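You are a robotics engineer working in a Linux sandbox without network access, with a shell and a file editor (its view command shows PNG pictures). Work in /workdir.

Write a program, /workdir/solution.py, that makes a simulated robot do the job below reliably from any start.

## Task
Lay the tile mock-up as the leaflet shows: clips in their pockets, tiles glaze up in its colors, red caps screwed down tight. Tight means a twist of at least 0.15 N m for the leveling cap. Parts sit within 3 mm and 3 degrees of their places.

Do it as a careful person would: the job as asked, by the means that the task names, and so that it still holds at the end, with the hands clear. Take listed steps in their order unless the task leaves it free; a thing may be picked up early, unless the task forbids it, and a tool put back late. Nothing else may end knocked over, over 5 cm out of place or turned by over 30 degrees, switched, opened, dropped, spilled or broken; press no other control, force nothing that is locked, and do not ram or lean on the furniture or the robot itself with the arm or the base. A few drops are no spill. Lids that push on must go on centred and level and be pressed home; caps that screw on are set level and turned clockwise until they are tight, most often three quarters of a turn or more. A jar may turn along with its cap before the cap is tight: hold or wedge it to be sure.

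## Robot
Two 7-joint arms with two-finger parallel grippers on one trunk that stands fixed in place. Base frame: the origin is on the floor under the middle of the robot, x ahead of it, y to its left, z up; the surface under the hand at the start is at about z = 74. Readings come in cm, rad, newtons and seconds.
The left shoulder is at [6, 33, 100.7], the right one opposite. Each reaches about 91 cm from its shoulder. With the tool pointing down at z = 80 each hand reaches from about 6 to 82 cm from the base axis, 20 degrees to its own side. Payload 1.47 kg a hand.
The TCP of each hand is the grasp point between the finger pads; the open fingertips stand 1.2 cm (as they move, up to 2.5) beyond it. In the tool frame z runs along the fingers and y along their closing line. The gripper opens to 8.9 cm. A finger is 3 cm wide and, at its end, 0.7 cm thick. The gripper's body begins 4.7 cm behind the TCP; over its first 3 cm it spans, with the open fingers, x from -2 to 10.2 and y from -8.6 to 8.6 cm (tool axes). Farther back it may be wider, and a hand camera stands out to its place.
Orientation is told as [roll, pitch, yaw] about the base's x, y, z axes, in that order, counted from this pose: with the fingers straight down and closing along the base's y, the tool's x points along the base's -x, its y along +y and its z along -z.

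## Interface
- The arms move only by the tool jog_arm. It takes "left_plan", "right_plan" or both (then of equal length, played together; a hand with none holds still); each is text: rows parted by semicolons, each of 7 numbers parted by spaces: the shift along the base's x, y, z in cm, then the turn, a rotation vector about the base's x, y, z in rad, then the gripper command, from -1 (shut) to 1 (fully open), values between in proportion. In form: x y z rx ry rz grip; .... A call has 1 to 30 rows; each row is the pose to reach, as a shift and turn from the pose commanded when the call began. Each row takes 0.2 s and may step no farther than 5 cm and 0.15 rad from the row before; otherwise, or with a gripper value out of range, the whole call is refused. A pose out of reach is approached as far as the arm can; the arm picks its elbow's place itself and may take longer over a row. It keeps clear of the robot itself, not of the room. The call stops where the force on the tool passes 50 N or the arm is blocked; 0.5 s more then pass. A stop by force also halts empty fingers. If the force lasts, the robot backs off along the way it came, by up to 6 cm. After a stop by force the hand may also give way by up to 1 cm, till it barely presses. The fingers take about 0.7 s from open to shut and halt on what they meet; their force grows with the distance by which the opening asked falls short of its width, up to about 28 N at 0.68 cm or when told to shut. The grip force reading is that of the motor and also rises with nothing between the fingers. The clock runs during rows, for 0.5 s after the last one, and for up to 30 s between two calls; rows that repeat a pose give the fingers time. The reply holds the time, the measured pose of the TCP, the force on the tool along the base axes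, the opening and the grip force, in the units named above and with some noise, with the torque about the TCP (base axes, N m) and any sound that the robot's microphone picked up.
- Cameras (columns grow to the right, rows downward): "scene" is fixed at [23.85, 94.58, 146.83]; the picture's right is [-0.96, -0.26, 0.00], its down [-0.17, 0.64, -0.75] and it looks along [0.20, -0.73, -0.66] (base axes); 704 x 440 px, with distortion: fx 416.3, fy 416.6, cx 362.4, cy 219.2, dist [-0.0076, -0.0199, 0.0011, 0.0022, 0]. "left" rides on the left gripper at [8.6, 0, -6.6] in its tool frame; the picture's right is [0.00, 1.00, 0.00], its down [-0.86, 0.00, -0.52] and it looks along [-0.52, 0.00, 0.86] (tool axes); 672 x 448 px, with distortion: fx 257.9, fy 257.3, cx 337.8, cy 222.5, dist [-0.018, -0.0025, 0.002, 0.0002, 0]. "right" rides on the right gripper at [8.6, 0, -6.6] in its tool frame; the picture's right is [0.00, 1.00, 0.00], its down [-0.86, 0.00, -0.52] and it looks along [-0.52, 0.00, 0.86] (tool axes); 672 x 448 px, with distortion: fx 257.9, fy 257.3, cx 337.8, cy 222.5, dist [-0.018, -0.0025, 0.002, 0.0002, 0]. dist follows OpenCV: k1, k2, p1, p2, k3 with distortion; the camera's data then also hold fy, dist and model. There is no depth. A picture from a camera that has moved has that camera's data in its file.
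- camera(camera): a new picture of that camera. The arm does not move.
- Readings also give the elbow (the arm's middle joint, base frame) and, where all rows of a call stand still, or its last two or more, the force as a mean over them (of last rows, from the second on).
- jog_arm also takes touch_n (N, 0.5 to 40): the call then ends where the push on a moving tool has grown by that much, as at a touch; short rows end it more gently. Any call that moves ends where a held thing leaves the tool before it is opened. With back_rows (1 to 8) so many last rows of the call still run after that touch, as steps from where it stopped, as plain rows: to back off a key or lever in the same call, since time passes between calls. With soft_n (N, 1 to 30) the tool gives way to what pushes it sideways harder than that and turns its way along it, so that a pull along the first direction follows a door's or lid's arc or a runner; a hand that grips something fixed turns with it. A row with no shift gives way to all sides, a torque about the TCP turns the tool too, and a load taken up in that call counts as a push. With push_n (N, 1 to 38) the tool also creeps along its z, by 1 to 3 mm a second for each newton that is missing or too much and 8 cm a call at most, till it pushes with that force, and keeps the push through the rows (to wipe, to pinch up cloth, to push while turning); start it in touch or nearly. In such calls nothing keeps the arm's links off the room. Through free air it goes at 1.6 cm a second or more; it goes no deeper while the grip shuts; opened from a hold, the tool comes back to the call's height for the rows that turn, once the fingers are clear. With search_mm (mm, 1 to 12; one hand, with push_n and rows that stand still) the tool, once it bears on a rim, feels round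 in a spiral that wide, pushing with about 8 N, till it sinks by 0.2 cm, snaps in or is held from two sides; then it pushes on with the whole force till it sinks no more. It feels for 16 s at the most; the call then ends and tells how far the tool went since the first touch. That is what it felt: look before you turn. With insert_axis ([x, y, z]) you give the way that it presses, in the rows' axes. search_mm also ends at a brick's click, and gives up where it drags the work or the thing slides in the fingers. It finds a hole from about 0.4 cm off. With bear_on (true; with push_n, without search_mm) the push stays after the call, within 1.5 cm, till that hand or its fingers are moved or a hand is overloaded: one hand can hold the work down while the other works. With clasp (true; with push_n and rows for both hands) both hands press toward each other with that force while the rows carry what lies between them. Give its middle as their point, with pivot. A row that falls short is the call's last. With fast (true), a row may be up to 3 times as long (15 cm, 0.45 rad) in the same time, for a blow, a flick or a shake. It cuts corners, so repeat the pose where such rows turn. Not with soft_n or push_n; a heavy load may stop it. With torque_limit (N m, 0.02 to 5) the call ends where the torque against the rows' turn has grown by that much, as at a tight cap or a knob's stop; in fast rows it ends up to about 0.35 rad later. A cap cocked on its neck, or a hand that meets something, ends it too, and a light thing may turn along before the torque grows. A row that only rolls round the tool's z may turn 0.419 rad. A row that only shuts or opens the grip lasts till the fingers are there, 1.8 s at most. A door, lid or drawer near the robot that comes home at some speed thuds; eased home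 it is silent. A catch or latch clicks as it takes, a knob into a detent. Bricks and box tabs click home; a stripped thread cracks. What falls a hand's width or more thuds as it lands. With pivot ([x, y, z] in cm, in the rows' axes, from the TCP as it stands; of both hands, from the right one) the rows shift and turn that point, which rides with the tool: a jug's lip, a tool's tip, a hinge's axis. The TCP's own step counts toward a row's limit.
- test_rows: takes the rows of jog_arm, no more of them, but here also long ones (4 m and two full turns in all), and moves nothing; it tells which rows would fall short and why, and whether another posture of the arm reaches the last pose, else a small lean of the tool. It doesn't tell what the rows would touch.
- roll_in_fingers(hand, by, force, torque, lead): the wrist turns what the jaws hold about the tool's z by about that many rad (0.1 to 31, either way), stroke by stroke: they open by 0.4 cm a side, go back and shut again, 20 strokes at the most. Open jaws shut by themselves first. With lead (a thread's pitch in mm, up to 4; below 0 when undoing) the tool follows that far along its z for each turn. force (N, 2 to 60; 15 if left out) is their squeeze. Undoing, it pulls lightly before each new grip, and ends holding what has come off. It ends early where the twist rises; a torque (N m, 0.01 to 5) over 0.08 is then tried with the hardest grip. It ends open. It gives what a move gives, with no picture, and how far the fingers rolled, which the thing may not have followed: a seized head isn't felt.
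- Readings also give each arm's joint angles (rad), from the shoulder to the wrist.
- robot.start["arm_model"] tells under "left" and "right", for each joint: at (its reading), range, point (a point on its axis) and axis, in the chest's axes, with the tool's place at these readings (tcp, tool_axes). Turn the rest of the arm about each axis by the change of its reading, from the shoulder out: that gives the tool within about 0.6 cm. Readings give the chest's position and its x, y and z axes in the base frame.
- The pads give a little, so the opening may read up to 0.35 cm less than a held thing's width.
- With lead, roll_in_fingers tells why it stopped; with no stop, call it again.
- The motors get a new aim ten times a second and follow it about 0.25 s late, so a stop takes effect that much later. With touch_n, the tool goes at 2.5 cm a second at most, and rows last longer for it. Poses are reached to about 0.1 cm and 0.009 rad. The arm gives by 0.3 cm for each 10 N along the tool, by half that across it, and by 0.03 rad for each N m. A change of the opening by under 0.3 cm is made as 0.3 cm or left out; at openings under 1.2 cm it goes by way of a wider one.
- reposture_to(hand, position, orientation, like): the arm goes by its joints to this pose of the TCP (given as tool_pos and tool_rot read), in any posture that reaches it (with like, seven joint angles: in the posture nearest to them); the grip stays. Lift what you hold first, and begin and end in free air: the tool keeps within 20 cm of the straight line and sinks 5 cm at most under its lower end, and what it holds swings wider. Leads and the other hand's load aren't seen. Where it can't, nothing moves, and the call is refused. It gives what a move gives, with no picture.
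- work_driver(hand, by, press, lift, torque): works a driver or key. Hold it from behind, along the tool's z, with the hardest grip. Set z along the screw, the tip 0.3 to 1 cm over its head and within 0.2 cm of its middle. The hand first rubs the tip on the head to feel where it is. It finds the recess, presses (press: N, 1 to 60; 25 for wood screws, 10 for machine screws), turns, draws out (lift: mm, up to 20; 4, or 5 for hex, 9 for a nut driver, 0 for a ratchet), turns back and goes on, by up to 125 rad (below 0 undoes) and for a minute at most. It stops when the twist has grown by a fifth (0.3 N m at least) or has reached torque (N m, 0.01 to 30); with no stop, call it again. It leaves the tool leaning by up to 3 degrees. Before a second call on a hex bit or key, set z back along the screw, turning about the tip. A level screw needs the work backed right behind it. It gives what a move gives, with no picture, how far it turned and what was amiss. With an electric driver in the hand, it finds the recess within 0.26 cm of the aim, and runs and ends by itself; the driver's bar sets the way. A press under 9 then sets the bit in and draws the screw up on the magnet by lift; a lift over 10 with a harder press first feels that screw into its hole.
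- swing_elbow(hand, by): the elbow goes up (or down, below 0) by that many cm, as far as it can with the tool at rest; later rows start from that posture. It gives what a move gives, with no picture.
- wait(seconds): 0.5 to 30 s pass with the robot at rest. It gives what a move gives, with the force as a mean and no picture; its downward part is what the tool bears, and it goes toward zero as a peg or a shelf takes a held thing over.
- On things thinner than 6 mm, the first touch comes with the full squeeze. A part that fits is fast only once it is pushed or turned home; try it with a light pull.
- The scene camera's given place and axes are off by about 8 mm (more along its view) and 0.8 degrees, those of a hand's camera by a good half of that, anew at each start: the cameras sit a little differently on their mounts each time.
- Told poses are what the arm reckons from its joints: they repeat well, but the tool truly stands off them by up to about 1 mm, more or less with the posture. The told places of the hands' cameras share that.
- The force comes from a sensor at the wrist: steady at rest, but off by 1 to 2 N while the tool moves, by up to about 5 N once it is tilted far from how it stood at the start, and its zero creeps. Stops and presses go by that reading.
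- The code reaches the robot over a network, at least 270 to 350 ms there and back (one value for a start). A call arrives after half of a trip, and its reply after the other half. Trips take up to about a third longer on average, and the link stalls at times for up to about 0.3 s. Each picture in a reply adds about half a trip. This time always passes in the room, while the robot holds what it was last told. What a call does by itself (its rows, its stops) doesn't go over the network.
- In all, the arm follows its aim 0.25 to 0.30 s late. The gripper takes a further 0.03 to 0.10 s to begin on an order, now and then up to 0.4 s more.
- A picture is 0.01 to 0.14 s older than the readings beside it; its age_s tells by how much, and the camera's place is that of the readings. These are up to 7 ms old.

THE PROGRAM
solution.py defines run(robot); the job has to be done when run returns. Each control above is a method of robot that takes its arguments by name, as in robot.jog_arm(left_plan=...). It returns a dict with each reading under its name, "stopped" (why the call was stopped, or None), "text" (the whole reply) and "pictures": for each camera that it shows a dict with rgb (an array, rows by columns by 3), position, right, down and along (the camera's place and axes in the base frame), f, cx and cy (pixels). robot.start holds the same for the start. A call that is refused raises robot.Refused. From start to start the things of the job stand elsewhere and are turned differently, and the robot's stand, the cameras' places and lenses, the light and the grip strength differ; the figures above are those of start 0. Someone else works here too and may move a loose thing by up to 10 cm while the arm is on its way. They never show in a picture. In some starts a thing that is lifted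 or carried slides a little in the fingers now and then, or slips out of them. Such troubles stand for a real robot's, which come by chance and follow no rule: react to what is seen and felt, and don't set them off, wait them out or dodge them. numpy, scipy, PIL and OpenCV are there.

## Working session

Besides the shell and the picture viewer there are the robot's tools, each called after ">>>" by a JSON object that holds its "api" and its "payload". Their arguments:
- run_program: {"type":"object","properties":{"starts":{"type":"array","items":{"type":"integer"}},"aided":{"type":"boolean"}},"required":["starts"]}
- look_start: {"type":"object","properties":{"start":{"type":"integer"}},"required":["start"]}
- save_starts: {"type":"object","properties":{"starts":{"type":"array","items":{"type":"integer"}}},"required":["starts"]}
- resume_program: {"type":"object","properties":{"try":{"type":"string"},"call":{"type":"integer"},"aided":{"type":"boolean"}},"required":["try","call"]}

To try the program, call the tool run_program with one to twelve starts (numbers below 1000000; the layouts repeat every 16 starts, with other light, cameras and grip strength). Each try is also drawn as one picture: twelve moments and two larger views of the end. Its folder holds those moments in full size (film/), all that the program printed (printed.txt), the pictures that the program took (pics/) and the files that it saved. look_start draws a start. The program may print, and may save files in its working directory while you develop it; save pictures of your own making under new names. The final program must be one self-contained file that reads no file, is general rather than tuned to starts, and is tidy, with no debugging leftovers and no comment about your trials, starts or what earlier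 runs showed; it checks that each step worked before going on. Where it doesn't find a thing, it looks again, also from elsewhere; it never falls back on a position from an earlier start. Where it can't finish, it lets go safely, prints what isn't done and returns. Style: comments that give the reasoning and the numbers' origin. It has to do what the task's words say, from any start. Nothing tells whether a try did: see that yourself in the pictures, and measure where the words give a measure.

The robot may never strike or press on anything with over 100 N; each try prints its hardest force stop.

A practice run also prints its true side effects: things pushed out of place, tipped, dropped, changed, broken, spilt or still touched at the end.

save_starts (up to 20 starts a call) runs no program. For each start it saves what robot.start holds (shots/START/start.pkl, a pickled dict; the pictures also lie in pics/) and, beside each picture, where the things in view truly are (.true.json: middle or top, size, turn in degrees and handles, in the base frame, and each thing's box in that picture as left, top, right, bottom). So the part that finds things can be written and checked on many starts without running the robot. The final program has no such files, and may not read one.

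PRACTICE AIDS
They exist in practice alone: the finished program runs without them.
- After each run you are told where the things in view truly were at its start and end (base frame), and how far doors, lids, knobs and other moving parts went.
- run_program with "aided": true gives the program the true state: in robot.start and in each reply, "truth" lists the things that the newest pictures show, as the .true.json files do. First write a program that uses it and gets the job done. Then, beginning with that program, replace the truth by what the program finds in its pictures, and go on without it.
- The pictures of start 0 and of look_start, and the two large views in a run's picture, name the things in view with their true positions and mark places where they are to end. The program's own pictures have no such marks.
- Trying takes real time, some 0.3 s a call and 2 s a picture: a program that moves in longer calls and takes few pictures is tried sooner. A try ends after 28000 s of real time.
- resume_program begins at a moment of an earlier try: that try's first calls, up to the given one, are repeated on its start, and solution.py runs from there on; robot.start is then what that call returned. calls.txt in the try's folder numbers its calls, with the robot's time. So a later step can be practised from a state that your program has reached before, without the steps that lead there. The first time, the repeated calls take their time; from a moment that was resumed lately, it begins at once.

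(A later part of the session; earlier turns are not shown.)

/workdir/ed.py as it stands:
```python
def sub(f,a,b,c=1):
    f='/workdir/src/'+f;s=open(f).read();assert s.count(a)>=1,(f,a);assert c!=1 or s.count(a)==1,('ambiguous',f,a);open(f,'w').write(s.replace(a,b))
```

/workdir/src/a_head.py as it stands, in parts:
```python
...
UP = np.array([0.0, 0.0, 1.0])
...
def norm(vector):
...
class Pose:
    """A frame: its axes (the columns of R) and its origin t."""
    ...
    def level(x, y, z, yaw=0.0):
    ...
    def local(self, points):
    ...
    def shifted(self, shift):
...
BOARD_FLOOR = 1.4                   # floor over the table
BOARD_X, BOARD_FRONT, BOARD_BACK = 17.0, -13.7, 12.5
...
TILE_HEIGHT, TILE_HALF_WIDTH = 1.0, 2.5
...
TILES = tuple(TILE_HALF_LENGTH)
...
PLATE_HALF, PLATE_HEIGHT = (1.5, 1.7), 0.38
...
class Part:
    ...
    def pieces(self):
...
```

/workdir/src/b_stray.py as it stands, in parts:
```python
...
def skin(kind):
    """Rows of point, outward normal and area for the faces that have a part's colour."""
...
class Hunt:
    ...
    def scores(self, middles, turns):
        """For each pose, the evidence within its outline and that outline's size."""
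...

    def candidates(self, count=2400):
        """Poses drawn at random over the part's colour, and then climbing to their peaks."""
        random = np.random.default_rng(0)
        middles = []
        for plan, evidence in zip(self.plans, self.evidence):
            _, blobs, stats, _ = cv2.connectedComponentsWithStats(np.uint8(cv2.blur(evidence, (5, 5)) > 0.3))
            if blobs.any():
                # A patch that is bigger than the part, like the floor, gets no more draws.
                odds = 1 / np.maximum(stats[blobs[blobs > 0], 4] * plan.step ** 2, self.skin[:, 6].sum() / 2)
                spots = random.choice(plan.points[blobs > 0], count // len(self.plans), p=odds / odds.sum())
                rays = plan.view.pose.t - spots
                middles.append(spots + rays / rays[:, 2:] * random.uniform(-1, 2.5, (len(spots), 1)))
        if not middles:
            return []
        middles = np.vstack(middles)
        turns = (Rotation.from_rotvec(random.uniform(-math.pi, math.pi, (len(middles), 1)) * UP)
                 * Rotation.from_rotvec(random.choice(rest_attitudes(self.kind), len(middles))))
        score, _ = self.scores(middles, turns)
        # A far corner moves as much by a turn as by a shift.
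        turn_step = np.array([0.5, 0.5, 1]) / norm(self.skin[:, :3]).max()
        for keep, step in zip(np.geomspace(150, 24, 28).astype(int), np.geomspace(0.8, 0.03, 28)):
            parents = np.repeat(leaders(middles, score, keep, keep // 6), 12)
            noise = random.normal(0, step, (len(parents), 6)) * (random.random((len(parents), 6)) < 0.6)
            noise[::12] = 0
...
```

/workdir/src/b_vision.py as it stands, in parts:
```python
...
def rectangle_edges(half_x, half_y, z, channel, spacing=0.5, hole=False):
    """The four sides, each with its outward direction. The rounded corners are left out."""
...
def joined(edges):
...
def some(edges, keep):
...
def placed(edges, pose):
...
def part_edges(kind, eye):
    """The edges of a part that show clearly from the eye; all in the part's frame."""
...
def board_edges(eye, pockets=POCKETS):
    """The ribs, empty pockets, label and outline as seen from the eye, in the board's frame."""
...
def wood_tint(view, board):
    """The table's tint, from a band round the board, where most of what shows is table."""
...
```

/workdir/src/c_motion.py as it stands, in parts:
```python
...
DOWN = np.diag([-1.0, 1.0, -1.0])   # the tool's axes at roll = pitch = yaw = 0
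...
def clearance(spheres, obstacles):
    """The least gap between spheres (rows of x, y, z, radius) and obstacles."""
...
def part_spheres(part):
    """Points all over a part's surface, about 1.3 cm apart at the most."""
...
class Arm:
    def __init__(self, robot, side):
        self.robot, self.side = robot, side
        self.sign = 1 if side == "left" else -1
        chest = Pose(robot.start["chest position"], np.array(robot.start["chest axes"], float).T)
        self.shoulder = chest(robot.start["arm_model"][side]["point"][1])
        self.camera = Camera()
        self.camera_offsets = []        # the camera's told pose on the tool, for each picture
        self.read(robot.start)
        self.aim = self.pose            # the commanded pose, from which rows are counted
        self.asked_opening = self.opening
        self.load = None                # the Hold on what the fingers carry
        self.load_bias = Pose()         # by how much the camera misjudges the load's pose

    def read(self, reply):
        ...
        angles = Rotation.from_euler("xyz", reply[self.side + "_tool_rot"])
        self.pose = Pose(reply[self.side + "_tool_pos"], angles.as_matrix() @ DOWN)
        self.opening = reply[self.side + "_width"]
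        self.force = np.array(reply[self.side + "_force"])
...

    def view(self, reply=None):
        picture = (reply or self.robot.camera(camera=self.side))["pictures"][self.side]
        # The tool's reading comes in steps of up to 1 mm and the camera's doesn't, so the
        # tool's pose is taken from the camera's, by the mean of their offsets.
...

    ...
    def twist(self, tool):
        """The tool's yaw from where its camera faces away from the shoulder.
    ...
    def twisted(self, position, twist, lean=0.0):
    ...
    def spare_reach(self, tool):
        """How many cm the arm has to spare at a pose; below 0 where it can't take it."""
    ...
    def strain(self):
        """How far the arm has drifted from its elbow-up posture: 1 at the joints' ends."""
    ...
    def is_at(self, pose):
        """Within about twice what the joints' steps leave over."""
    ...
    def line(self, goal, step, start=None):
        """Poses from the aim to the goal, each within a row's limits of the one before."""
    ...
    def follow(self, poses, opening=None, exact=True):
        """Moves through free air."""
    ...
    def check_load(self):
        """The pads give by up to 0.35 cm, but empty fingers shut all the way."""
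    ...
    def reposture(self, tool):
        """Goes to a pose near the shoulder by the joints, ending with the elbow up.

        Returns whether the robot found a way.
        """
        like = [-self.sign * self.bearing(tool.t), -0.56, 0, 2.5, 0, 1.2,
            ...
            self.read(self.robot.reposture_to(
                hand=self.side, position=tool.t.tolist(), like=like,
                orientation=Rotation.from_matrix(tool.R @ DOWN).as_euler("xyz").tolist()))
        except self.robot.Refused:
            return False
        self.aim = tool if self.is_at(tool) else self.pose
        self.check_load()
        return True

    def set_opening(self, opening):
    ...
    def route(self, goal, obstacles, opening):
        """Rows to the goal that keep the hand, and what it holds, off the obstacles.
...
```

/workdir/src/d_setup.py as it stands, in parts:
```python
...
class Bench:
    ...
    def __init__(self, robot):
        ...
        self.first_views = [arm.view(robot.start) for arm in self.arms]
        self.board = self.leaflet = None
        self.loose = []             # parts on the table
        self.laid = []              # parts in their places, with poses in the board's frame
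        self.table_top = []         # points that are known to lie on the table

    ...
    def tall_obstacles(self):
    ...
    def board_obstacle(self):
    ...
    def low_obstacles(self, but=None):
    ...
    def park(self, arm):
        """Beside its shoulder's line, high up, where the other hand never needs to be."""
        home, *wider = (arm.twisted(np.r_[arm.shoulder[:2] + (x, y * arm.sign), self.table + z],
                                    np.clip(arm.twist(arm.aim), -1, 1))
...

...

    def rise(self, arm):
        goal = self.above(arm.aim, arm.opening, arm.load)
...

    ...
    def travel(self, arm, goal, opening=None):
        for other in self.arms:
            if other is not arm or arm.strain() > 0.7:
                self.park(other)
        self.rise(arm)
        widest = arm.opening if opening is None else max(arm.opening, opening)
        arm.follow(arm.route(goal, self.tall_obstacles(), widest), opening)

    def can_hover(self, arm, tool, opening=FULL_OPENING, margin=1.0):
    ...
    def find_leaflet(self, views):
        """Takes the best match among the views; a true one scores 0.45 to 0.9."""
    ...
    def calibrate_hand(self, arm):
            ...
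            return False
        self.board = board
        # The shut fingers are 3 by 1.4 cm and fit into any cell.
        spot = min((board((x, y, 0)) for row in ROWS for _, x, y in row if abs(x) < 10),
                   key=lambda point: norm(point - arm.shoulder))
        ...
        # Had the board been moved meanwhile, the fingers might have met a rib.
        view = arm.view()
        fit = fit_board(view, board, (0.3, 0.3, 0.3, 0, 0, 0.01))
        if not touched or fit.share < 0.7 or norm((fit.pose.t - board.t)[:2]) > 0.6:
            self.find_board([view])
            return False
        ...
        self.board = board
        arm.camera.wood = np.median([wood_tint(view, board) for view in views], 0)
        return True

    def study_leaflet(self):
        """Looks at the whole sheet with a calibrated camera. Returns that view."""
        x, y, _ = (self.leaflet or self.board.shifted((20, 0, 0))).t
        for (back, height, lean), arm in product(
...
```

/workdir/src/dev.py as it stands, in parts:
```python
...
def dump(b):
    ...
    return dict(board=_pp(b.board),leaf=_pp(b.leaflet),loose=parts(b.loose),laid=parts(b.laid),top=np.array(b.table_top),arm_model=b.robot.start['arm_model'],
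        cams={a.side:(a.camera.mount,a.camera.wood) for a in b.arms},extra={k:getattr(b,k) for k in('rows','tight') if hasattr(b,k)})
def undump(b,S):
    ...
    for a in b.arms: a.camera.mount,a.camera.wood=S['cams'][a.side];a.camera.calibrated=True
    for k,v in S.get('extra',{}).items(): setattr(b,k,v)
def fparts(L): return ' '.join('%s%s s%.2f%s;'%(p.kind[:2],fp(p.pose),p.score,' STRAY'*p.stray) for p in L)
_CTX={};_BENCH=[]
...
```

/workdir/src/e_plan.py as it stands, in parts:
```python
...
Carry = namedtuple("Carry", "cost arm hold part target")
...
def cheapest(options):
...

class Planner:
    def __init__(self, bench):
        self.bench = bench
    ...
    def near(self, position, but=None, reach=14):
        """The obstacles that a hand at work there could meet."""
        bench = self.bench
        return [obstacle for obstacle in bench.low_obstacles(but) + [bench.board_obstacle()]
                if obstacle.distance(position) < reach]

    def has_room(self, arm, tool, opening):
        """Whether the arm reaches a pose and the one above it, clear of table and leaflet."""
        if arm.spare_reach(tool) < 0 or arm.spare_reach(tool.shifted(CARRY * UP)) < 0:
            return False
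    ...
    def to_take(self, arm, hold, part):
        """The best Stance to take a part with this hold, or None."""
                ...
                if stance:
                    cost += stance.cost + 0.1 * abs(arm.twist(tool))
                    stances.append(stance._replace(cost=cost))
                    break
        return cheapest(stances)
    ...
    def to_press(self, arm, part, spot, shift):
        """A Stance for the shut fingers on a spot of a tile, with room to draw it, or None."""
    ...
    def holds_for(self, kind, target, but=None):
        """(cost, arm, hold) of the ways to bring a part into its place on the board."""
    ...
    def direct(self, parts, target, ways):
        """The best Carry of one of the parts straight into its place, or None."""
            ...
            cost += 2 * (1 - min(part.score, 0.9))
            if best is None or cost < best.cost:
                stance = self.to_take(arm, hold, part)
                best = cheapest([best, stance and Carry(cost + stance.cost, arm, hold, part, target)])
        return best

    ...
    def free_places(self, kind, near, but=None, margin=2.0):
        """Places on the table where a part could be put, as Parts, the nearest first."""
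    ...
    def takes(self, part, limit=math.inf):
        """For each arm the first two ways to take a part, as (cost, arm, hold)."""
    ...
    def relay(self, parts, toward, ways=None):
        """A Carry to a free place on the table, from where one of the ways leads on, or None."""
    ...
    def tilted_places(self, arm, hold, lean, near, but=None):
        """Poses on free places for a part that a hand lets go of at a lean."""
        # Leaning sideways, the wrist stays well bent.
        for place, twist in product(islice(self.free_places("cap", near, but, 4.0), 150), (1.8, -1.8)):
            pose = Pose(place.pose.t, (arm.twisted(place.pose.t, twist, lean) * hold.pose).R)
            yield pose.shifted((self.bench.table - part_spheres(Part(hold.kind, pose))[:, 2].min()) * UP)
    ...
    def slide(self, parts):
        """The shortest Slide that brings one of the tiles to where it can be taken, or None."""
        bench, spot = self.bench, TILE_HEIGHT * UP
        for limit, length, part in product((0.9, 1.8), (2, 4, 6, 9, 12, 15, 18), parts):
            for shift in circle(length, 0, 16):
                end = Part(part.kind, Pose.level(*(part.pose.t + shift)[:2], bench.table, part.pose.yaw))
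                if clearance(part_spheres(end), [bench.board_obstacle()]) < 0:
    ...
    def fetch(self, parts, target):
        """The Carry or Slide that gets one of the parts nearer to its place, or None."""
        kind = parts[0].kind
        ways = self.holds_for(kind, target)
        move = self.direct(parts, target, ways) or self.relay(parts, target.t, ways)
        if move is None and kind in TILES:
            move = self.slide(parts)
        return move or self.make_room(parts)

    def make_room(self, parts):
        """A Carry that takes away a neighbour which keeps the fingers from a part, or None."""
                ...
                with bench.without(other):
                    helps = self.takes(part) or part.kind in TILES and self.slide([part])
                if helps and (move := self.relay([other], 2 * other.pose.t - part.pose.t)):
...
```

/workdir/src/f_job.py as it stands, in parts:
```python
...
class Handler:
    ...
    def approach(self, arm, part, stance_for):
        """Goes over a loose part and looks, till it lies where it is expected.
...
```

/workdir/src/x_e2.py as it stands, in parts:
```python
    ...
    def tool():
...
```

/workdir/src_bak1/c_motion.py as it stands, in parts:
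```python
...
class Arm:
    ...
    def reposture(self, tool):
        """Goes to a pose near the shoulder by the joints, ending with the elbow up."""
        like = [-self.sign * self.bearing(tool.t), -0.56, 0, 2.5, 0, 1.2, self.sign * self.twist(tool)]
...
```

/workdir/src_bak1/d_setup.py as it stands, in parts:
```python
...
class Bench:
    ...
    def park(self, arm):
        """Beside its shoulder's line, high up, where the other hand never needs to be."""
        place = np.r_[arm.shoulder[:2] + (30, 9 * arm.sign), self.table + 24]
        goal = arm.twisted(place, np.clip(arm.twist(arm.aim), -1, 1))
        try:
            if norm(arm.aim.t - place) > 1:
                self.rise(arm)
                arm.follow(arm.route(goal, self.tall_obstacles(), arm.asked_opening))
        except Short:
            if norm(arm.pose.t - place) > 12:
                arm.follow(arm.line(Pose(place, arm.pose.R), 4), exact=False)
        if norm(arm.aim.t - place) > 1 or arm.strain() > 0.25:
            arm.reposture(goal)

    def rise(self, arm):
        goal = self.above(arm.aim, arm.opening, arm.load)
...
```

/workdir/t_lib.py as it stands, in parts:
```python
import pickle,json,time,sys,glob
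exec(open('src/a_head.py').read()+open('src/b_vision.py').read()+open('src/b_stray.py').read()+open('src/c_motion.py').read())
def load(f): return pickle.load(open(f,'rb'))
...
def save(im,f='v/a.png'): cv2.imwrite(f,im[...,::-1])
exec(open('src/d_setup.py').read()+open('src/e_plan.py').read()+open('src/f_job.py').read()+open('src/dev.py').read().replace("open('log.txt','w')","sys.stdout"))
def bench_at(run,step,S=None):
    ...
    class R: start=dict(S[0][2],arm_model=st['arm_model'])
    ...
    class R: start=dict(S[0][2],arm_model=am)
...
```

```bash
cd /workdir && python3 - <<'E'
from ed import sub
s=open('src/d_setup.py').read()
a=s.index("        home, *wider = (");b=s.index("    def rise(")
s=s[:a]+'''        place = np.r_[arm.shoulder[:2] + (30, 9 * arm.sign), self.table + 24]
        goal = arm.twisted(place, np.clip(arm.twist(arm.aim), -1, 1))
        try:
            if norm(arm.aim.t - place) > 1:
                self.rise(arm)
                arm.follow(arm.route(goal, self.tall_obstacles(), arm.asked_opening))
        except Short:
            if norm(arm.pose.t - place) > 12:
                arm.follow(arm.line(Pose(place, arm.pose.R), 4), exact=False)
        if norm(arm.aim.t - place) > 1 or arm.strain() > 0.25:
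            arm.reposture(goal)

'''+s[b:]
open('src/d_setup.py','w').write(s)
sub('d_setup.py','''        for other in self.arms:
            if other is not arm or arm.strain() > 0.7:
                self.park(other)
        self.rise(arm)
        widest = arm.opening if opening is None else max(arm.opening, opening)
        arm.follow(arm.route(goal, self.tall_obstacles(), widest), opening)
''','''        """Goes to a pose over the table, by way of the parking place if the elbow has drifted.

        The robot may refuse to reposture with a load, so an empty hand sees to that sooner,
        and again if the drift comes about on the way.
        """
        for other in self.arms:
            if other is not arm:
                self.park(other)
        limit = 0.7 if arm.load else 0.55
        for _ in range(2):
            if arm.strain() > limit:
                self.park(arm)
            self.rise(arm)
            widest = arm.opening if opening is None else max(arm.opening, opening)
            arm.follow(arm.route(goal, self.tall_obstacles(), widest), opening)
            if arm.load or arm.strain() <= limit:
                break
''')
sub('c_motion.py','''        """Goes to a pose near the shoulder by the joints, ending with the elbow up.

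        Returns whether the robot found a way.
        """''','''        """Goes to a pose near the shoulder by the joints, ending with the elbow up."""''')
sub('c_motion.py','''                hand=self.side, position=tool.t.tolist(), like=like,''','''                hand=self.side, position=(tool.t + self.error).tolist(), like=like,''')
sub('c_motion.py','''        except self.robot.Refused:
            return False
        self.aim = tool if self.is_at(tool) else self.pose
        self.check_load()
        return True
''','''        except self.robot.Refused:
            return                  # the posture that it has may still do
        self.aim = tool if self.is_at(tool) else self.pose
        self.check_load()
''')
sub('c_motion.py','''        self.read(robot.start)
''','''        self.error = np.zeros(3)        # of the told places, against those of the other arm
        self.read(robot.start)
''')
sub('c_motion.py','''        self.pose = Pose(reply[self.side + "_tool_pos"], angles.as_matrix() @ DOWN)
''','''        self.pose = Pose(reply[self.side + "_tool_pos"] - self.error, angles.as_matrix() @ DOWN)
''')
sub('c_motion.py','''    def view(self, reply=None):
        picture = (reply or self.robot.camera(camera=self.side))["pictures"][self.side]
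''','''    def allow_for(self, error):
        self.error = self.error + error
        self.pose, self.aim = self.pose.shifted(-error), self.aim.shifted(-error)

    def view(self, reply=None):
        picture = (reply or self.robot.camera(camera=self.side))["pictures"][self.side]
        picture = dict(picture, position=picture["position"] - self.error)
''')
sub('d_setup.py','''        self.board = board
        arm.camera.wood = np.median([wood_tint(view, board) for view in views], 0)
''','''        arm.camera.wood = np.median([wood_tint(view, board) for view in views], 0)
        # The arms may reckon one height up to 3 mm apart; the first to feel it has the say.
        self.floor = self.floor or floor
        arm.allow_for((floor - self.floor) * UP)
        self.board = Pose.level(*board.t[:2], self.floor, board.yaw)
''')
sub('d_setup.py','''        self.board = self.leaflet = None
''','''        self.board = self.leaflet = None
        self.floor = None           # the height of the board's floor, once it has been felt
''')
sub('dev.py',"extra={k:getattr(b,k) for k in('rows','tight') if hasattr(b,k)})","extra={k:getattr(b,k) for k in('rows','tight') if hasattr(b,k)},err=[a.error for a in b.arms])")
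sub('dev.py',"    for k,v in S.get('extra',{}).items(): setattr(b,k,v)","    for k,v in S.get('extra',{}).items(): setattr(b,k,v)\n    for a,e in zip(b.arms,S.get('err',())): a.allow_for(e-a.error)")
E
sed -n 395,670p src/b_vision.py
```

```text
# --------------------------------------------------------------------------------------
# Searching a picture for the board, the leaflet and the parts
# --------------------------------------------------------------------------------------

WORKSPACE = ((12.0, -72.0), (102.0, 82.0))      # what the arms can get at, and some more


def correlate(image, kernel):
    return cv2.filter2D(image, -1, kernel, borderType=cv2.BORDER_CONSTANT)


def search_board(view, floor, laid=(), others=()):
    """Matches a drawing of the board, in every turn, to the view. Returns (score, pose)."""
    step, size = 0.4, 113
    plan = Plan(view, *WORKSPACE, floor, step, others)

    def lines(grey, seen):
        log = np.log(grey + 10) * seen
        near, far = (cv2.GaussianBlur(log, (0, 0), s) / (cv2.GaussianBlur(seen, (0, 0), s) + 1e-3)
                     for s in (1, 4))
        return np.clip(near - far, -0.3, 0.3) * seen

    def cells(points):
        return np.asarray(points)[:, :2] * 4 / step + 2 * size - 0.5

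    # Drawn four times as fine, in the things' rough grey levels.
    drawing = np.full((4 * size, 4 * size), 150, np.float32)
    inside = np.zeros_like(drawing)
    fill_hull(inside, cells(list(product((-BOARD_X, BOARD_X), (BOARD_FRONT, BOARD_BACK)))))
    fill_hull(drawing, cells(list(product((-LABEL_X, LABEL_X), (LABEL_FRONT, LABEL_BACK)))), 185)
    for ends in RIBS:
        fill_hull(drawing, cells(np.vstack([box(0.2, 0.2, 0, 0) + (*end, 0) for end in ends])), 50)
    for pocket in POCKETS:
        fill_hull(drawing, cells(box(*POCKET_HALF, 0, 0) + (*pocket, 0)), 45)
    greys = {"clip": 190, "white": 210, "teal": 90, "orange": 120, "yellow": 140, "cap": 70}
    for part in laid:
        fill_hull(drawing, cells(part.pieces()[0]), greys[part.kind])
    drawing, inside = (cv2.resize(image, (size, size), interpolation=cv2.INTER_AREA)
                       for image in (drawing, inside))
    pattern = lines(drawing, inside)
    picture = lines(plan.rgb.mean(2), plan.seen)
    best = (0.0, None)
    for degrees in range(0, 360, 3):
        matrix = cv2.getRotationMatrix2D((size // 2, size // 2), -degrees, 1)
        kernel, area = (cv2.warpAffine(image, matrix, (size, size)) for image in (pattern, inside))
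        # A normalised correlation that counts unseen parts of the board against a match.
        energy = np.maximum(correlate(picture ** 2, area), 0.1 * (kernel ** 2).sum())
        score = correlate(picture, kernel) / np.sqrt(energy * (kernel ** 2).sum())
        cell = np.unravel_index(score.argmax(), score.shape)
        if score[cell] > best[0]:
            best = (float(score[cell]), Pose.level(*plan.points[cell], math.radians(degrees)))
    return best


def leaflet_pattern():
    """Points on the sheet, in the leaflet's frame, and how light the print is there."""
    print_ = np.ones((298, 421), np.float32)        # mm, from the sheet's lower left corner
    step = np.array([(46, 246), (119, 231), (103, 186), (31, 201)])
    for index in range(7):
        fill_hull(print_, step + (134 * (index % 3), -87.5 * (index // 3)), 0.65 if index else 0.4)
    fill_hull(print_, np.array([(173, 87), (265, 69), (246, 12), (153, 31)]), 0.4)
    print_[10:80, 299:388] = 0.4                    # the view from above
    print_[274:292, 14:203] = 0.6                   # the title
    across, up = (a.ravel() for a in np.meshgrid(np.arange(6, 420, 17), np.arange(5, 297, 17)))
    points = SHEET(np.c_[np.zeros(len(up)), SHEET_WIDTH / 2 - across / 10, up / 10])
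    return points, cv2.GaussianBlur(print_, (0, 0), 4)[up, across]


def search_leaflet(views, table, near=None):
    """Matches the leaflet's print to the views. Returns (score, pose).

    Without a pose to look near, it is sought all over the table, facing the robot.
    """
    points, shades = leaflet_pattern()
    images = [(view, cv2.GaussianBlur(np.log(view.channel("white") + 10), (0, 0), 1.5),
               view.clear()) for view in views]

    def scores(places):
        cos, sin = np.cos(places[:, 2:]), np.sin(places[:, 2:])
        x, y, z = points.T
        world = np.dstack([places[:, :1] + cos * x - sin * y, places[:, 1:2] + sin * x + cos * y,
                           table + z + 0 * cos])
        total = np.zeros(len(places))
        for view, image, clear in images:
            pixels = view.project(world)
            seen = sample(clear, pixels) > 0.99
            count = seen.sum(1, keepdims=True) + 1e-6
            a, b = ((v - (v * seen).sum(1, keepdims=True) / count) * seen
                    for v in (sample(image, pixels), shades))
            match = (a * b).sum(1) / np.sqrt((a * a).sum(1) * (b * b).sum(1) + 1e-6)
            total += match * np.sqrt(count[:, 0] / len(points))
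        return total / len(images)

    if near is None:
        grid = product(np.arange(50, 100, 1.5), np.arange(-30, 45, 1.5), np.arange(-0.5, 0.6, 0.1))
        places = np.array(list(grid))
        places = places[np.argsort(np.concatenate(
            [scores(chunk) for chunk in np.array_split(places, 20)]))[-8:]]
    else:
        places = np.array([[*near.t[:2], near.yaw]])
    moves = np.array(list(product((-1, 0, 1), repeat=3))) * (1, 1, 0.06)
    for size in (1, 0.6, 0.4, 0.25, 0.15, 0.1):
        trials = places[:, None] + size * moves
        score = scores(trials.reshape(-1, 3)).reshape(len(places), -1)
        places = trials[np.arange(len(places)), score.argmax(1)]
    x, y, yaw = places[score.max(1).argmax()]
    return float(score.max()), Pose.level(x, y, table, yaw)


def leaflet_pieces(pose):
    """The sheet in strips (the lens bends its long edges), with the stand behind it."""
    strips = []
    for y, z in product(np.arange(-3, 3) * SHEET_WIDTH / 6, np.arange(4) * SHEET_HEIGHT / 4):
        front = SHEET(box(0.3, SHEET_WIDTH / 12 + 0.3, z - 0.4, z + SHEET_HEIGHT / 4 + 0.3)
                      + (0, y + SHEET_WIDTH / 12, 0))
        strips.append(pose(np.r_[front, front * (1, 1, 0) + (3, 0, 0)]))
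    return strips


def wood_tint(view, board):
    """The table's tint, from a band round the board, where most of what shows is table."""
    plan = Plan(view, board.t[:2] - (14, 40), board.t[:2] + (14, 40), board.t[2] - BOARD_FLOOR, 0.5)
    beside = (np.abs(board.local(plan.points)[..., :2]) > (BOARD_X + 2, 15)).any(2)
    return np.median(tint(plan.rgb[beside & (plan.seen > 0)]), 0)


def colour_maps(plan, board, known=()):
    """For each kind of part, and for the table, how much each cell has its colour (0 to 1).

    The tints are taken against the table's, which cancels the camera's and the light's
    cast. Each ramp lies in the gap between two of the things' tints.
    """
    red, blue = np.moveaxis(tint(plan.rgb) - plan.view.camera.wood, -1, 0)
    light = np.log(plan.rgb[..., 1] + 4)
    seen = plan.seen > 0
    wood = seen & (abs(blue - red) < 0.1) & (abs(red) < 0.1)
    level = np.median(light[wood]) if wood.sum() > 50 else 5.0
    lit = ramp(plan.rgb.max(2), 25, 45)     # tints of near black are only grain
    white = ramp(blue - red, 0.07, 0.17) * ramp(red, -0.45, -0.3) * ramp(light - level, -0.6, -0.3)
    # The board has the same tint as a white part; there only the lightness tells. The
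    # floor's own is found by leaving out, more and more, what is lighter than it.
    local = board.local(plan.points)
    on_board = (abs(local[..., 0]) < BOARD_X + 0.5) & (abs(local[..., 1] + 0.6) < 13.6)
    grey = on_board & seen & (white > 0.5) & (plan.covered(known) == 0)
    floor = np.full_like(light, np.percentile(light[grey], 40) if grey.any() else level)
    for margin, size in ((1.0, 5), (0.12, 4), (0.08, 3), (0.06, 2.5), (0.05, 2.5)):
        weight = np.float32(grey & (light < floor + margin) & (light > floor - 0.2))
        floor += (cv2.GaussianBlur((light - floor) * weight, (0, 0), size / plan.step)
                  / (cv2.GaussianBlur(weight, (0, 0), size / plan.step) + 0.02))
    white[on_board] *= ramp(light - floor, 0.07, 0.17)[on_board]
    maps = {"teal": ramp(red, -0.25, -0.42),
            "yellow": ramp(blue + red, -0.2, -0.4) * ramp(abs(red), 0.3, 0.2),
            "orange": ramp(red, 0.17, 0.28) * ramp(red, 0.78, 0.62),
            "cap": ramp(red, 0.55, 0.72), "white": white, "clip": white}
    maps["table"] = 1 - np.max(list(maps.values()), 0)
    return {kind: np.float32(value * lit * plan.seen) for kind, value in maps.items()}


class Search(Plan):
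    """The search of one view for parts that rest at a height. hidden: pieces to leave out."""

    def __init__(self, view, board, height, hidden):
        eye = view.pose.t
        # Flatter than about 25 degrees, a look tells little.
        radius = min(70, 2.1 * (eye[2] - height))
        super().__init__(view, np.maximum(WORKSPACE[0], eye[:2] - radius),
                         np.minimum(WORKSPACE[1], eye[:2] + radius), height + 0.5, 0.2, hidden)
        self.height = height
        self.maps = colour_maps(self, board)

    def masks(self, part, corner=(0, 0), shape=None):
        """The cells that must have a part's colour, and those round it that must not."""
        masks = []
        for piece in part.pieces():
            masks.append(np.zeros(shape or self.seen.shape, np.uint8))
            glazed = part.kind in TILES
            fill_hull(masks[-1], self.cells(piece[1::2] if glazed else piece) - corner)
        whole = np.max(masks, 0)
        inside = masks[0] * (1 - masks[1]) if part.kind == "clip" else whole
        return inside, grown(whole, 4) - grown(whole, 1)

    def share(self, name, mask):
        """How much of the mask's cells in view have a colour; 0 if few are in view."""
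        return float((self.maps[name] * mask).sum() / max((self.seen * mask).sum(), 20))

    def is_gone(self, part):
        """Whether the bare table shows where the part was."""
        inside, _ = self.masks(part)
        return (norm(part.pose.t - self.view.pose.t) < 55 and self.share("table", inside) > 0.6
                and (self.seen * inside).sum() > 0.5 * inside.sum())

    def match(self, kind, place):
        """The best match of a part's outline near a place. Returns (score, pose)."""
        colour = self.maps[kind]
        if kind in TILES:
            colour = np.maximum(colour, self.maps["white"])     # glare whitens a glaze
        extent = {"clip": 3.0, "cap": 5.0}.get(kind) or TILE_HALF_LENGTH[kind] + 1.5
        half, margin = round(extent / self.step) + 3, round(0.7 * extent / self.step)
        column, row = np.round((place - self.low) / self.step).astype(int)
        place = np.r_[self.low + self.step * np.array([column, row]), self.height]
        size = 2 * (half + margin) + 1
        images = [np.pad(image, half + margin)[row:row + size, column:column + size]
                  for image in (colour, self.seen)]
        best = (0.0, None)
        for yaw in np.radians(np.arange(0, 180, {"cap": 180, "clip": 9}.get(kind, 4))):
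            inside, outside = self.masks(Part(kind, Pose.level(*place, yaw)),
                                         (column - half, row - half), (2 * half + 1,) * 2)
            sums = [cv2.matchTemplate(image, np.float32(mask), cv2.TM_CCORR)
                    for mask in (inside, outside) for image in images]
            # 70 % of the part and half of its surroundings must be in view to count in full.
            score = (sums[0] / np.maximum(sums[1], 0.7 * inside.sum())
                     - sums[2] / np.maximum(sums[3], 1)) * ramp(sums[3] / outside.sum(), 0, 0.5)
            j, i = np.unravel_index(score.argmax(), score.shape)
            if score[j, i] > best[0]:
                shift = self.step * np.array([i - margin, j - margin, 0])
                best = (float(score[j, i]), Pose.level(*(place + shift), yaw))
        return best

    def has_colour(self, part):
        inside, outside = self.masks(part)
        if part.kind not in ("white", "clip"):
            return self.share(part.kind, inside) > 0.12
        # The robot's base and the stand have the tint of white too, but they aren't lighter
        # than what is round them, or that isn't the table.
        light = [np.median(self.rgb[..., 2][mask * self.seen > 0]) if (mask * self.seen).any()
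                 else 0 for mask in (inside, outside)]
        return light[0] > 1.12 * light[1] and self.share("table", outside) > 0.4 and all(
            self.share(other, inside) < 0.1 for other in ("teal", "orange", "yellow"))

    def refined(self, part):
        """The part fitted to the picture's edges, or None if they don't bear it out."""
        # A clip's plate is nearly square; only its edges tell which way the stem runs.
        turns = (0, math.pi / 2) if part.kind == "clip" else (0,)
        fit = max((fit_part([self.sight], Part(part.kind, part.pose * Pose.level(0, 0, 0, yaw)),
                            reaches=(5, 3, 2)) for yaw in turns),
                  key=lambda fit: fit.share)
        fitted = Part(part.kind, fit.pose, part.score * fit.share,
                      norm(fit.pose.t - self.view.pose.t))
        if fit.share > 0.55 and norm(fit.pose.t - part.pose.t) < 1 and self.has_colour(fitted):
            return fitted
        return None

    def parts(self, known=()):
        """The parts that the view shows. Known ones may be hidden in part or whitened by glare."""
        found = [part for old in known if norm(old.pose.t - self.view.pose.t) < 30
                 and (part := self.refined(Part(old.kind, old.pose, min(old.score + 0.1, 0.85))))]
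        for kind in STOCK:
            least, most = {"clip": (3, 45), "cap": (6, 120)}.get(kind) or (
                1.5 * TILE_HALF_LENGTH[kind], 50 * TILE_HALF_LENGTH[kind])
            width = 9 if kind == "white" else 3     # clips and streaks are too thin for tiles
            blobs = cv2.morphologyEx(np.uint8(self.maps[kind] > 0.5), cv2.MORPH_OPEN,
                                     np.ones((width, width)))
            _, _, stats, centres = cv2.connectedComponentsWithStats(blobs)
            for area, centre in zip(stats[1:, 4] * self.step ** 2, centres[1:]):
                if least < area < most:
                    score, pose = self.match(kind, self.low + centre * self.step)
                    part = score > 0.45 and self.refined(Part(kind, pose, score))
                    if part and part.score > 0.45 and part.distance < 70:
                        found.append(part)
        # Two parts can't lie in one place; a spot of glare on a tile may pass for a clip.
        found.sort(key=lambda part: -part.score - 0.3 * (part.kind != "clip"))
        kept = []
        for part in found:
            if not any(overlap(part, other) for other in kept):
                kept.append(part)
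        return kept


def overlap(a, b):
    """Whether two parts' footprints share more than a sliver."""
    outlines = [cv2.convexHull(np.float32(part.pieces()[0][:, :2])) for part in (a, b)]
    return cv2.intersectConvexConvex(*outlines)[0] > 2.0
```

```bash
cd /workdir && for f in a_head b_vision b_stray c_motion d_setup e_plan f_job; do awk -v f=$f 'length>100{print f":"NR": "$0}' src/$f.py; done; sed -n 330,357p src/b_vision.py; python3 -m pyflakes --version 2>/dev/null
```

```text
a_head:111: BOARD_SHAPE = np.array(list(product((-BOARD_X, BOARD_X), (BOARD_FRONT, BOARD_BACK), (-BOARD_FLOOR, 0))))
b_vision:188:         plate = joined(side for side, outward in rectangle_edges(*PLATE_HALF, PLATE_HEIGHT, kind, 0.2)
b_vision:309:             traces.append((view, some(edges, in_view), pixels[in_view], across[in_view], found[in_view]))
b_vision:348:             placed(some(part_edges(part.kind, part.pose.local(eye)), slice(None, None, 2)), part.pose)
b_stray:18:         rows += [(*np.add(point, middle), *side * np.eye(3)[axis], area) for point in product(*spans)]
b_stray:75:         self.ground = np.dstack([change(ground, np.ones((5, 5))) for change in (cv2.erode, cv2.dilate)])
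b_stray:98:         points, normals = self.skin[:, :3] @ matrices + middles[:, None], self.skin[:, 3:6] @ matrices
b_stray:119:             _, blobs, stats, _ = cv2.connectedComponentsWithStats(np.uint8(cv2.blur(evidence, (5, 5)) > 0.3))
b_stray:122:                 odds = 1 / np.maximum(stats[blobs[blobs > 0], 4] * plan.step ** 2, self.skin[:, 6].sum() / 2)
b_stray:123:                 spots = random.choice(plan.points[blobs > 0], count // len(self.plans), p=odds / odds.sum())
b_stray:125:                 middles.append(spots + rays / rays[:, 2:] * random.uniform(-1, 2.5, (len(spots), 1)))
b_stray:136:             noise = random.normal(0, step, (len(parents), 6)) * (random.random((len(parents), 6)) < 0.6)
b_stray:165:         total, size = self.scores(fit.pose(self.middle)[None], Rotation.from_matrix(fit.pose.R[None]))
d_setup:74:         tops = [piece[:, 2].max() + 0.9 for part in self.loose if part.stray for piece in part.pieces()]
e_plan:147:         return cheapest(stance._replace(cost=stance.cost + 0.1 * abs(arm.twist(stance.tool) - best_twist))
e_plan:181:                 best = cheapest([best, stance and Carry(cost + stance.cost, arm, hold, part, target)])
e_plan:201:         for obstacle in bench.low_obstacles(but) + bench.tall_obstacles() + [bench.board_obstacle()]:
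e_plan:227:                 if onward and all(arm.spare_reach(arm.twisted(stop.pose.t, 0)) < 2 for _, arm, _ in onward):
e_plan:238:         for place, twist in product(islice(self.free_places("cap", near, but, 4.0), 150), (1.8, -1.8)):
e_plan:240:             yield pose.shifted((self.bench.table - part_spheres(Part(hold.kind, pose))[:, 2].min()) * UP)
e_plan:257:         return all(clearance(spheres + way, [obstacle]) > min(0.6, clearance(spheres, [obstacle]) - 0.1)
e_plan:265:                 end = Part(part.kind, Pose.level(*(part.pose.t + shift)[:2], bench.table, part.pose.yaw))
e_plan:315:         strays = sorted((part for part in bench.loose if part.stray), key=lambda part: -part.pose.t[2])
e_plan:324:         return self.relay([part], part.pose.t) or (self.slide([part]) if part.kind in TILES else None)
f_job:100:         part, stance = self.approach(arm, part, lambda part: self.planner.to_press(arm, part, spot, shift))
LYING = (0.5, 0.5, 0, 0, 0, 0.2)    # prior spread of a part that lies flat at a known height


def fit_part(sights, part, spread=LYING, reaches=(6, 3, 2)):
    spread = np.array(spread, float)
    if part.kind == "cap":
        spread[5] = 0               # it is round
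    return fit_edges(sights, part.pose, lambda eye: part_edges(part.kind, eye), spread, reaches)


def fit_board(view, guess, spread, laid=(), others=(), reaches=(6, 3, 2)):
    """laid are the parts that sit on the board, with their poses in its frame."""
    empty = [pocket for pocket in POCKETS
             if all(norm(part.pose.t[:2] - pocket) > 1 for part in laid)]

    def edges_from(eye):
        # The parts have some play, so only every other one of their points is taken.
        edges = joined([board_edges(eye, empty)] + [
            placed(some(part_edges(part.kind, part.pose.local(eye)), slice(None, None, 2)), part.pose)
            for part in laid if part.kind != "cap"])
        for piece in (piece for part in laid for piece in part.pieces()):
            lower = edges.points[:, 2] < piece[:, 2].max() - 0.3
            edges = some(edges, ~(lower & behind(edges.points, eye, piece)))
        return edges

    return fit_edges([(view, view.clear(others))], guess, edges_from, spread, reaches)
```

```bash
cd /workdir && cp -r src src_bak1 && python3 - <<'E'
from ed import sub
sub('a_head.py','''BOARD_SHAPE = np.array(list(product((-BOARD_X, BOARD_X), (BOARD_FRONT, BOARD_BACK), (-BOARD_FLOOR, 0))))
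''','''BOARD_SHAPE = np.array([*product((-BOARD_X, BOARD_X), (BOARD_FRONT, BOARD_BACK),
                                 (-BOARD_FLOOR, 0))])
''')
sub('b_vision.py','''        plate = joined(side for side, outward in rectangle_edges(*PLATE_HALF, PLATE_HEIGHT, kind, 0.2)
''','''        sides = rectangle_edges(*PLATE_HALF, PLATE_HEIGHT, kind, 0.2)
        plate = joined(side for side, outward in sides
''')
sub('b_vision.py','''            traces.append((view, some(edges, in_view), pixels[in_view], across[in_view], found[in_view]))
''','''            traces.append((view, some(edges, in_view), pixels[in_view], across[in_view],
                           found[in_view]))
''')
sub('b_vision.py','''        edges = joined([board_edges(eye, empty)] + [
            placed(some(part_edges(part.kind, part.pose.local(eye)), slice(None, None, 2)), part.pose)
            for part in laid if part.kind != "cap"])
''','''        edges = joined([board_edges(eye, empty)] + [
            placed(some(part_edges(part.kind, part.pose.local(eye)), np.s_[::2]), part.pose)
            for part in laid if part.kind != "cap"])
''')
sub('b_stray.py','''        rows += [(*np.add(point, middle), *side * np.eye(3)[axis], area) for point in product(*spans)]
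''','''        normal = side * np.eye(3)[axis]
        rows += [(*np.add(point, middle), *normal, area) for point in product(*spans)]
''')
sub('b_stray.py','''        self.ground = np.dstack([change(ground, np.ones((5, 5))) for change in (cv2.erode, cv2.dilate)])
''','''        kernel = np.ones((5, 5))
        self.ground = np.dstack([cv2.erode(ground, kernel), cv2.dilate(ground, kernel)])
''')
sub('b_stray.py','''        points, normals = self.skin[:, :3] @ matrices + middles[:, None], self.skin[:, 3:6] @ matrices
''','''        points = self.skin[:, :3] @ matrices + middles[:, None]
        normals = self.skin[:, 3:6] @ matrices
''')
s=open('src/b_stray.py').read()
a=s.index("    def candidates(");b=s.index("        if not middles:")
s=s[:a]+'''    def draw_middles(self, plan, evidence, random, count):
        """Random places at which the part's middle would show on a patch of its colour."""
        patches = np.uint8(cv2.blur(evidence, (5, 5)) > 0.3)
        if not patches.any():
            return np.zeros((0, 3))
        _, blobs, stats, _ = cv2.connectedComponentsWithStats(patches)
        # A patch that is bigger than the part, like the floor, gets no more draws.
        areas = stats[blobs[blobs > 0], cv2.CC_STAT_AREA] * plan.step ** 2
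        odds = 1 / np.maximum(areas, self.skin[:, 6].sum() / 2)
        spots = random.choice(plan.points[blobs > 0], count, p=odds / odds.sum())
        rays = plan.view.pose.t - spots
        return spots + rays / rays[:, 2:] * random.uniform(-1, 2.5, (count, 1))

    def candidates(self):
        """Poses drawn at random over the part's colour, and then climbing to their peaks."""
        random = np.random.default_rng(0)
        middles = np.vstack([self.draw_middles(plan, evidence, random, 800)
                             for plan, evidence in zip(self.plans, self.evidence)])
'''+s[b:]
s=s.replace('''        if not middles:
            return []
        middles = np.vstack(middles)
''','''        if not len(middles):
            return []
''')
open('src/b_stray.py','w').write(s)
sub('b_stray.py','''            noise = random.normal(0, step, (len(parents), 6)) * (random.random((len(parents), 6)) < 0.6)
''','''            noise = random.normal(0, step, (len(parents), 6))
            noise *= random.random(noise.shape) < 0.6
''')
sub('b_stray.py','''        total, size = self.scores(fit.pose(self.middle)[None], Rotation.from_matrix(fit.pose.R[None]))
''','''        total, size = self.scores(fit.pose([self.middle]), Rotation.from_matrix([fit.pose.R]))
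''')
sub('d_setup.py','''        tops = [piece[:, 2].max() + 0.9 for part in self.loose if part.stray for piece in part.pieces()]
''','''        tops = [piece[:, 2].max() + 0.9
                for part in self.loose if part.stray for piece in part.pieces()]
''')
sub('e_plan.py','''        return cheapest(stance._replace(cost=stance.cost + 0.1 * abs(arm.twist(stance.tool) - best_twist))
                        for stance in stances if stance)
''','''        return cheapest(dearer(stance, 0.1 * abs(arm.twist(stance.tool) - best_twist))
                        for stance in stances if stance)
''')
sub('e_plan.py','''                    cost += stance.cost + 0.1 * abs(arm.twist(tool))
                    stances.append(stance._replace(cost=cost))
''','''                    stances.append(dearer(stance, cost + 0.1 * abs(arm.twist(tool))))
''')
sub('e_plan.py','''class Planner:
''','''def dearer(option, cost):
    return option._replace(cost=option.cost + cost)


class Planner:
''')
sub('e_plan.py','''            if best is None or cost < best.cost:
                stance = self.to_take(arm, hold, part)
                best = cheapest([best, stance and Carry(cost + stance.cost, arm, hold, part, target)])
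''','''            if (best is None or cost < best.cost) and (stance := self.to_take(arm, hold, part)):
                best = cheapest([best, Carry(cost + stance.cost, arm, hold, part, target)])
''')
sub('e_plan.py','''        for obstacle in bench.low_obstacles(but) + bench.tall_obstacles() + [bench.board_obstacle()]:
''','''        for obstacle in self.near(near, but, math.inf) + bench.tall_obstacles():
''')
sub('e_plan.py','''                if onward and all(arm.spare_reach(arm.twisted(stop.pose.t, 0)) < 2 for _, arm, _ in onward):
''','''                if onward and all(arm.spare_reach(arm.twisted(stop.pose.t, 0)) < 2
                                  for _, arm, _ in onward):
''')
sub('e_plan.py','''        # Leaning sideways, the wrist stays well bent.
        for place, twist in product(islice(self.free_places("cap", near, but, 4.0), 150), (1.8, -1.8)):
''','''        places = islice(self.free_places("cap", near, but, 4.0), 150)
        # Leaning sideways, the wrist stays well bent.
        for place, twist in product(places, (1.8, -1.8)):
''')
sub('e_plan.py','''            yield pose.shifted((self.bench.table - part_spheres(Part(hold.kind, pose))[:, 2].min()) * UP)
''','''            lowest = part_spheres(Part(hold.kind, pose))[:, 2].min()
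            yield pose.shifted((self.bench.table - lowest) * UP)
''')
sub('e_plan.py','''        return all(clearance(spheres + way, [obstacle]) > min(0.6, clearance(spheres, [obstacle]) - 0.1)
''','''        return all(clearance(spheres + way, [obstacle])
                   > min(0.6, clearance(spheres, [obstacle]) - 0.1)
''')
sub('e_plan.py','''                end = Part(part.kind, Pose.level(*(part.pose.t + shift)[:2], bench.table, part.pose.yaw))
''','''                x, y, _ = part.pose.t + shift
                end = Part(part.kind, Pose.level(x, y, bench.table, part.pose.yaw))
''')
sub('e_plan.py','''        bench = self.bench
        strays = sorted((part for part in bench.loose if part.stray), key=lambda part: -part.pose.t[2])
        if not strays:
            parts = [part for part in bench.loose if part.kind == kind]
            return self.fetch(parts, target)
        part = strays[0]
''','''        strays = [part for part in self.bench.loose if part.stray]
        if not strays:
            return self.fetch([part for part in self.bench.loose if part.kind == kind], target)
        part = max(strays, key=lambda part: part.pose.t[2])
''')
sub('e_plan.py','''        return self.relay([part], part.pose.t) or (self.slide([part]) if part.kind in TILES else None)
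''','''        return self.relay([part], part.pose.t) or self.slide([part])
''')
sub('e_plan.py','''        bench, spot = self.bench, TILE_HEIGHT * UP
        for limit, length, part in product((0.9, 1.8), (2, 4, 6, 9, 12, 15, 18), parts):
''','''        bench, spot = self.bench, TILE_HEIGHT * UP
        tiles = [part for part in parts if part.kind in TILES]
        for limit, length, part in product((0.9, 1.8), (2, 4, 6, 9, 12, 15, 18), tiles):
''')
sub('e_plan.py','''        """The shortest Slide that brings one of the tiles to where it can be taken, or None."""''','''        """The shortest Slide that brings a tile of these to where it can be taken, or None."""''')
sub('e_plan.py','''        kind = parts[0].kind
        ways = self.holds_for(kind, target)
        move = self.direct(parts, target, ways) or self.relay(parts, target.t, ways)
        if move is None and kind in TILES:
            move = self.slide(parts)
        return move or self.make_room(parts)
''','''        ways = self.holds_for(parts[0].kind, target)
        return (self.direct(parts, target, ways) or self.relay(parts, target.t, ways)
                or self.slide(parts) or self.make_room(parts))
''')
sub('e_plan.py','''helps = self.takes(part) or part.kind in TILES and self.slide([part])''','''helps = self.takes(part) or self.slide([part])''')
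sub('f_job.py','''        part, stance = self.approach(arm, part, lambda part: self.planner.to_press(arm, part, spot, shift))
''','''        part, stance = self.approach(
            arm, part, lambda part: self.planner.to_press(arm, part, spot, shift))
''')
sub('d_setup.py','''        """Looks at the whole sheet with a calibrated camera. Returns that view."""''','''        """Looks at the whole sheet with a calibrated camera, to keep clear of it exactly."""''')
sub('d_setup.py','''                view = arm.view()
                if self.find_leaflet([view]):
                    return view
''','''                if self.find_leaflet([arm.view()]):
                    return
''')
E
grep -n "others\|near=None\|near is None\|search_leaflet\|self.scene\|rows\b" src/b_vision.py src/d_setup.py | grep -v "rows\]" | head -30; cat t_cases.py | head -30; cat src/x_drop.py
```

```text
src/b_vision.py:96:    """A view laid flat onto the level plane at height z: rows run along y, columns along x."""
src/b_vision.py:108:        """Where points off the plane appear on it, in columns and rows."""
src/b_vision.py:256:    def slopes(name, rows):
src/b_vision.py:259:        return (profile[:, 4:] - profile[:, :-4]) * (free[rows, 4:] & free[rows, :-4])
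src/b_vision.py:263:        rows = edges.channel == name
src/b_vision.py:266:            glare = slopes("white", rows)
src/b_vision.py:269:    rows = np.arange(len(peak))
src/b_vision.py:271:        peak = np.clip(peak + np.argmax([slope[rows, peak + k] for k in (-1, 0, 1)], 0) - 1,
src/b_vision.py:273:    before, top, after = (slope[rows, peak + k] for k in (-1, 0, 1))
src/b_vision.py:342:def fit_board(view, guess, spread, laid=(), others=(), reaches=(6, 3, 2)):
src/b_vision.py:357:    return fit_edges([(view, view.clear(others))], guess, edges_from, spread, reaches)
src/b_vision.py:410:def search_board(view, floor, laid=(), others=()):
src/b_vision.py:413:    plan = Plan(view, *WORKSPACE, floor, step, others)
src/b_vision.py:467:def search_leaflet(views, table, near=None):
src/b_vision.py:492:    if near is None:
src/d_setup.py:14:        self.scene = Camera()
src/d_setup.py:175:        score, pose = max((search_leaflet([view], self.table) for view in views),
src/d_setup.py:350:            views = [*self.first_views, View(start["pictures"]["scene"], self.scene)]
from t_lib import *
import re
def cases():
    for run in('021_start5','022_start7','023_start0'):
        S,C=ctx(run)
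        for m in re.finditer(r'VIEWS (\w+) (\d+) \[(.*)\]',open(f'runs/{run}/log.txt').read()):
            n=int(m[2]);yield run,m[1],[k for k in C if k<=n][-3:],np.array(eval(m[3]),float)
if __name__=='__main__':
    ims=[]
    for run,kind,ns,pl in cases():
        b,arm,v=at(run,ns[1]);c=v.project(np.r_[pl,b.table+2]);im=np.pad(np.uint8(v.rgb),((150,150),(150,150),(0,0)))[int(c[1])+20:int(c[1])+280,int(c[0]):int(c[0])+300].copy()
        cv2.putText(im,'%s %d'%(run[:3],ns[1]),(2,14),0,.5,(0,0,255),1);ims.append(im)
    ims+=[ims[0]*0]*(-len(ims)%5);save(np.vstack([np.hstack(ims[i:i+5]) for i in range(0,len(ims),5)]))
def drop(job,kind,where,twist,lean,height,on_board=True,spin=0):
    b=job.bench;P=job.planner
    place=b.board((*where,0)) if on_board else np.r_[where,0]
    opts=[(c+norm(place-arm.shoulder)/20+9*(norm((place-arm.shoulder)[:2])>62),arm,hold,p) for p in b.loose if p.kind==kind and p.score>.5 for c,arm,hold in P.best_takes(p) if (hold.cost>=ROUGH)==bool(spin)] 
    if spin: opts=[(norm(place-arm.shoulder),arm,h,p) for p in b.loose if p.kind==kind for arm in b.arms for h in HOLDS[kind] if h.cost==ROUGH and P.to_take(arm,h,p)]
    _,arm,hold,p=min(opts,key=lambda o:o[0])
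    job.handler.take(arm,hold,p)
    tool=arm.twisted(np.r_[place[:2],b.table+height+3],twist,lean);tool=tool.shifted(np.r_[place[:2],b.table+height]-(tool*arm.load.pose).t)
    b.travel(arm,b.above(tool,arm.opening,arm.load))
    if arm.aim.t[2]>tool.t[2]+.1: arm.move(tool)
    arm.load=None;arm.set_opening(min(8.9,arm.opening+2.5));arm.move(arm.aim.shifted(4*UP))
    log('DROPPED',kind,'call',b.robot.n,place[:2].round(2).tolist());_pk.dump(dump(b),open('state_c%d.pkl'%b.robot.n,'wb'))
    b.look_round(place);log('VIEWS',kind,b.robot.n,place[:2].round(2).tolist())
```

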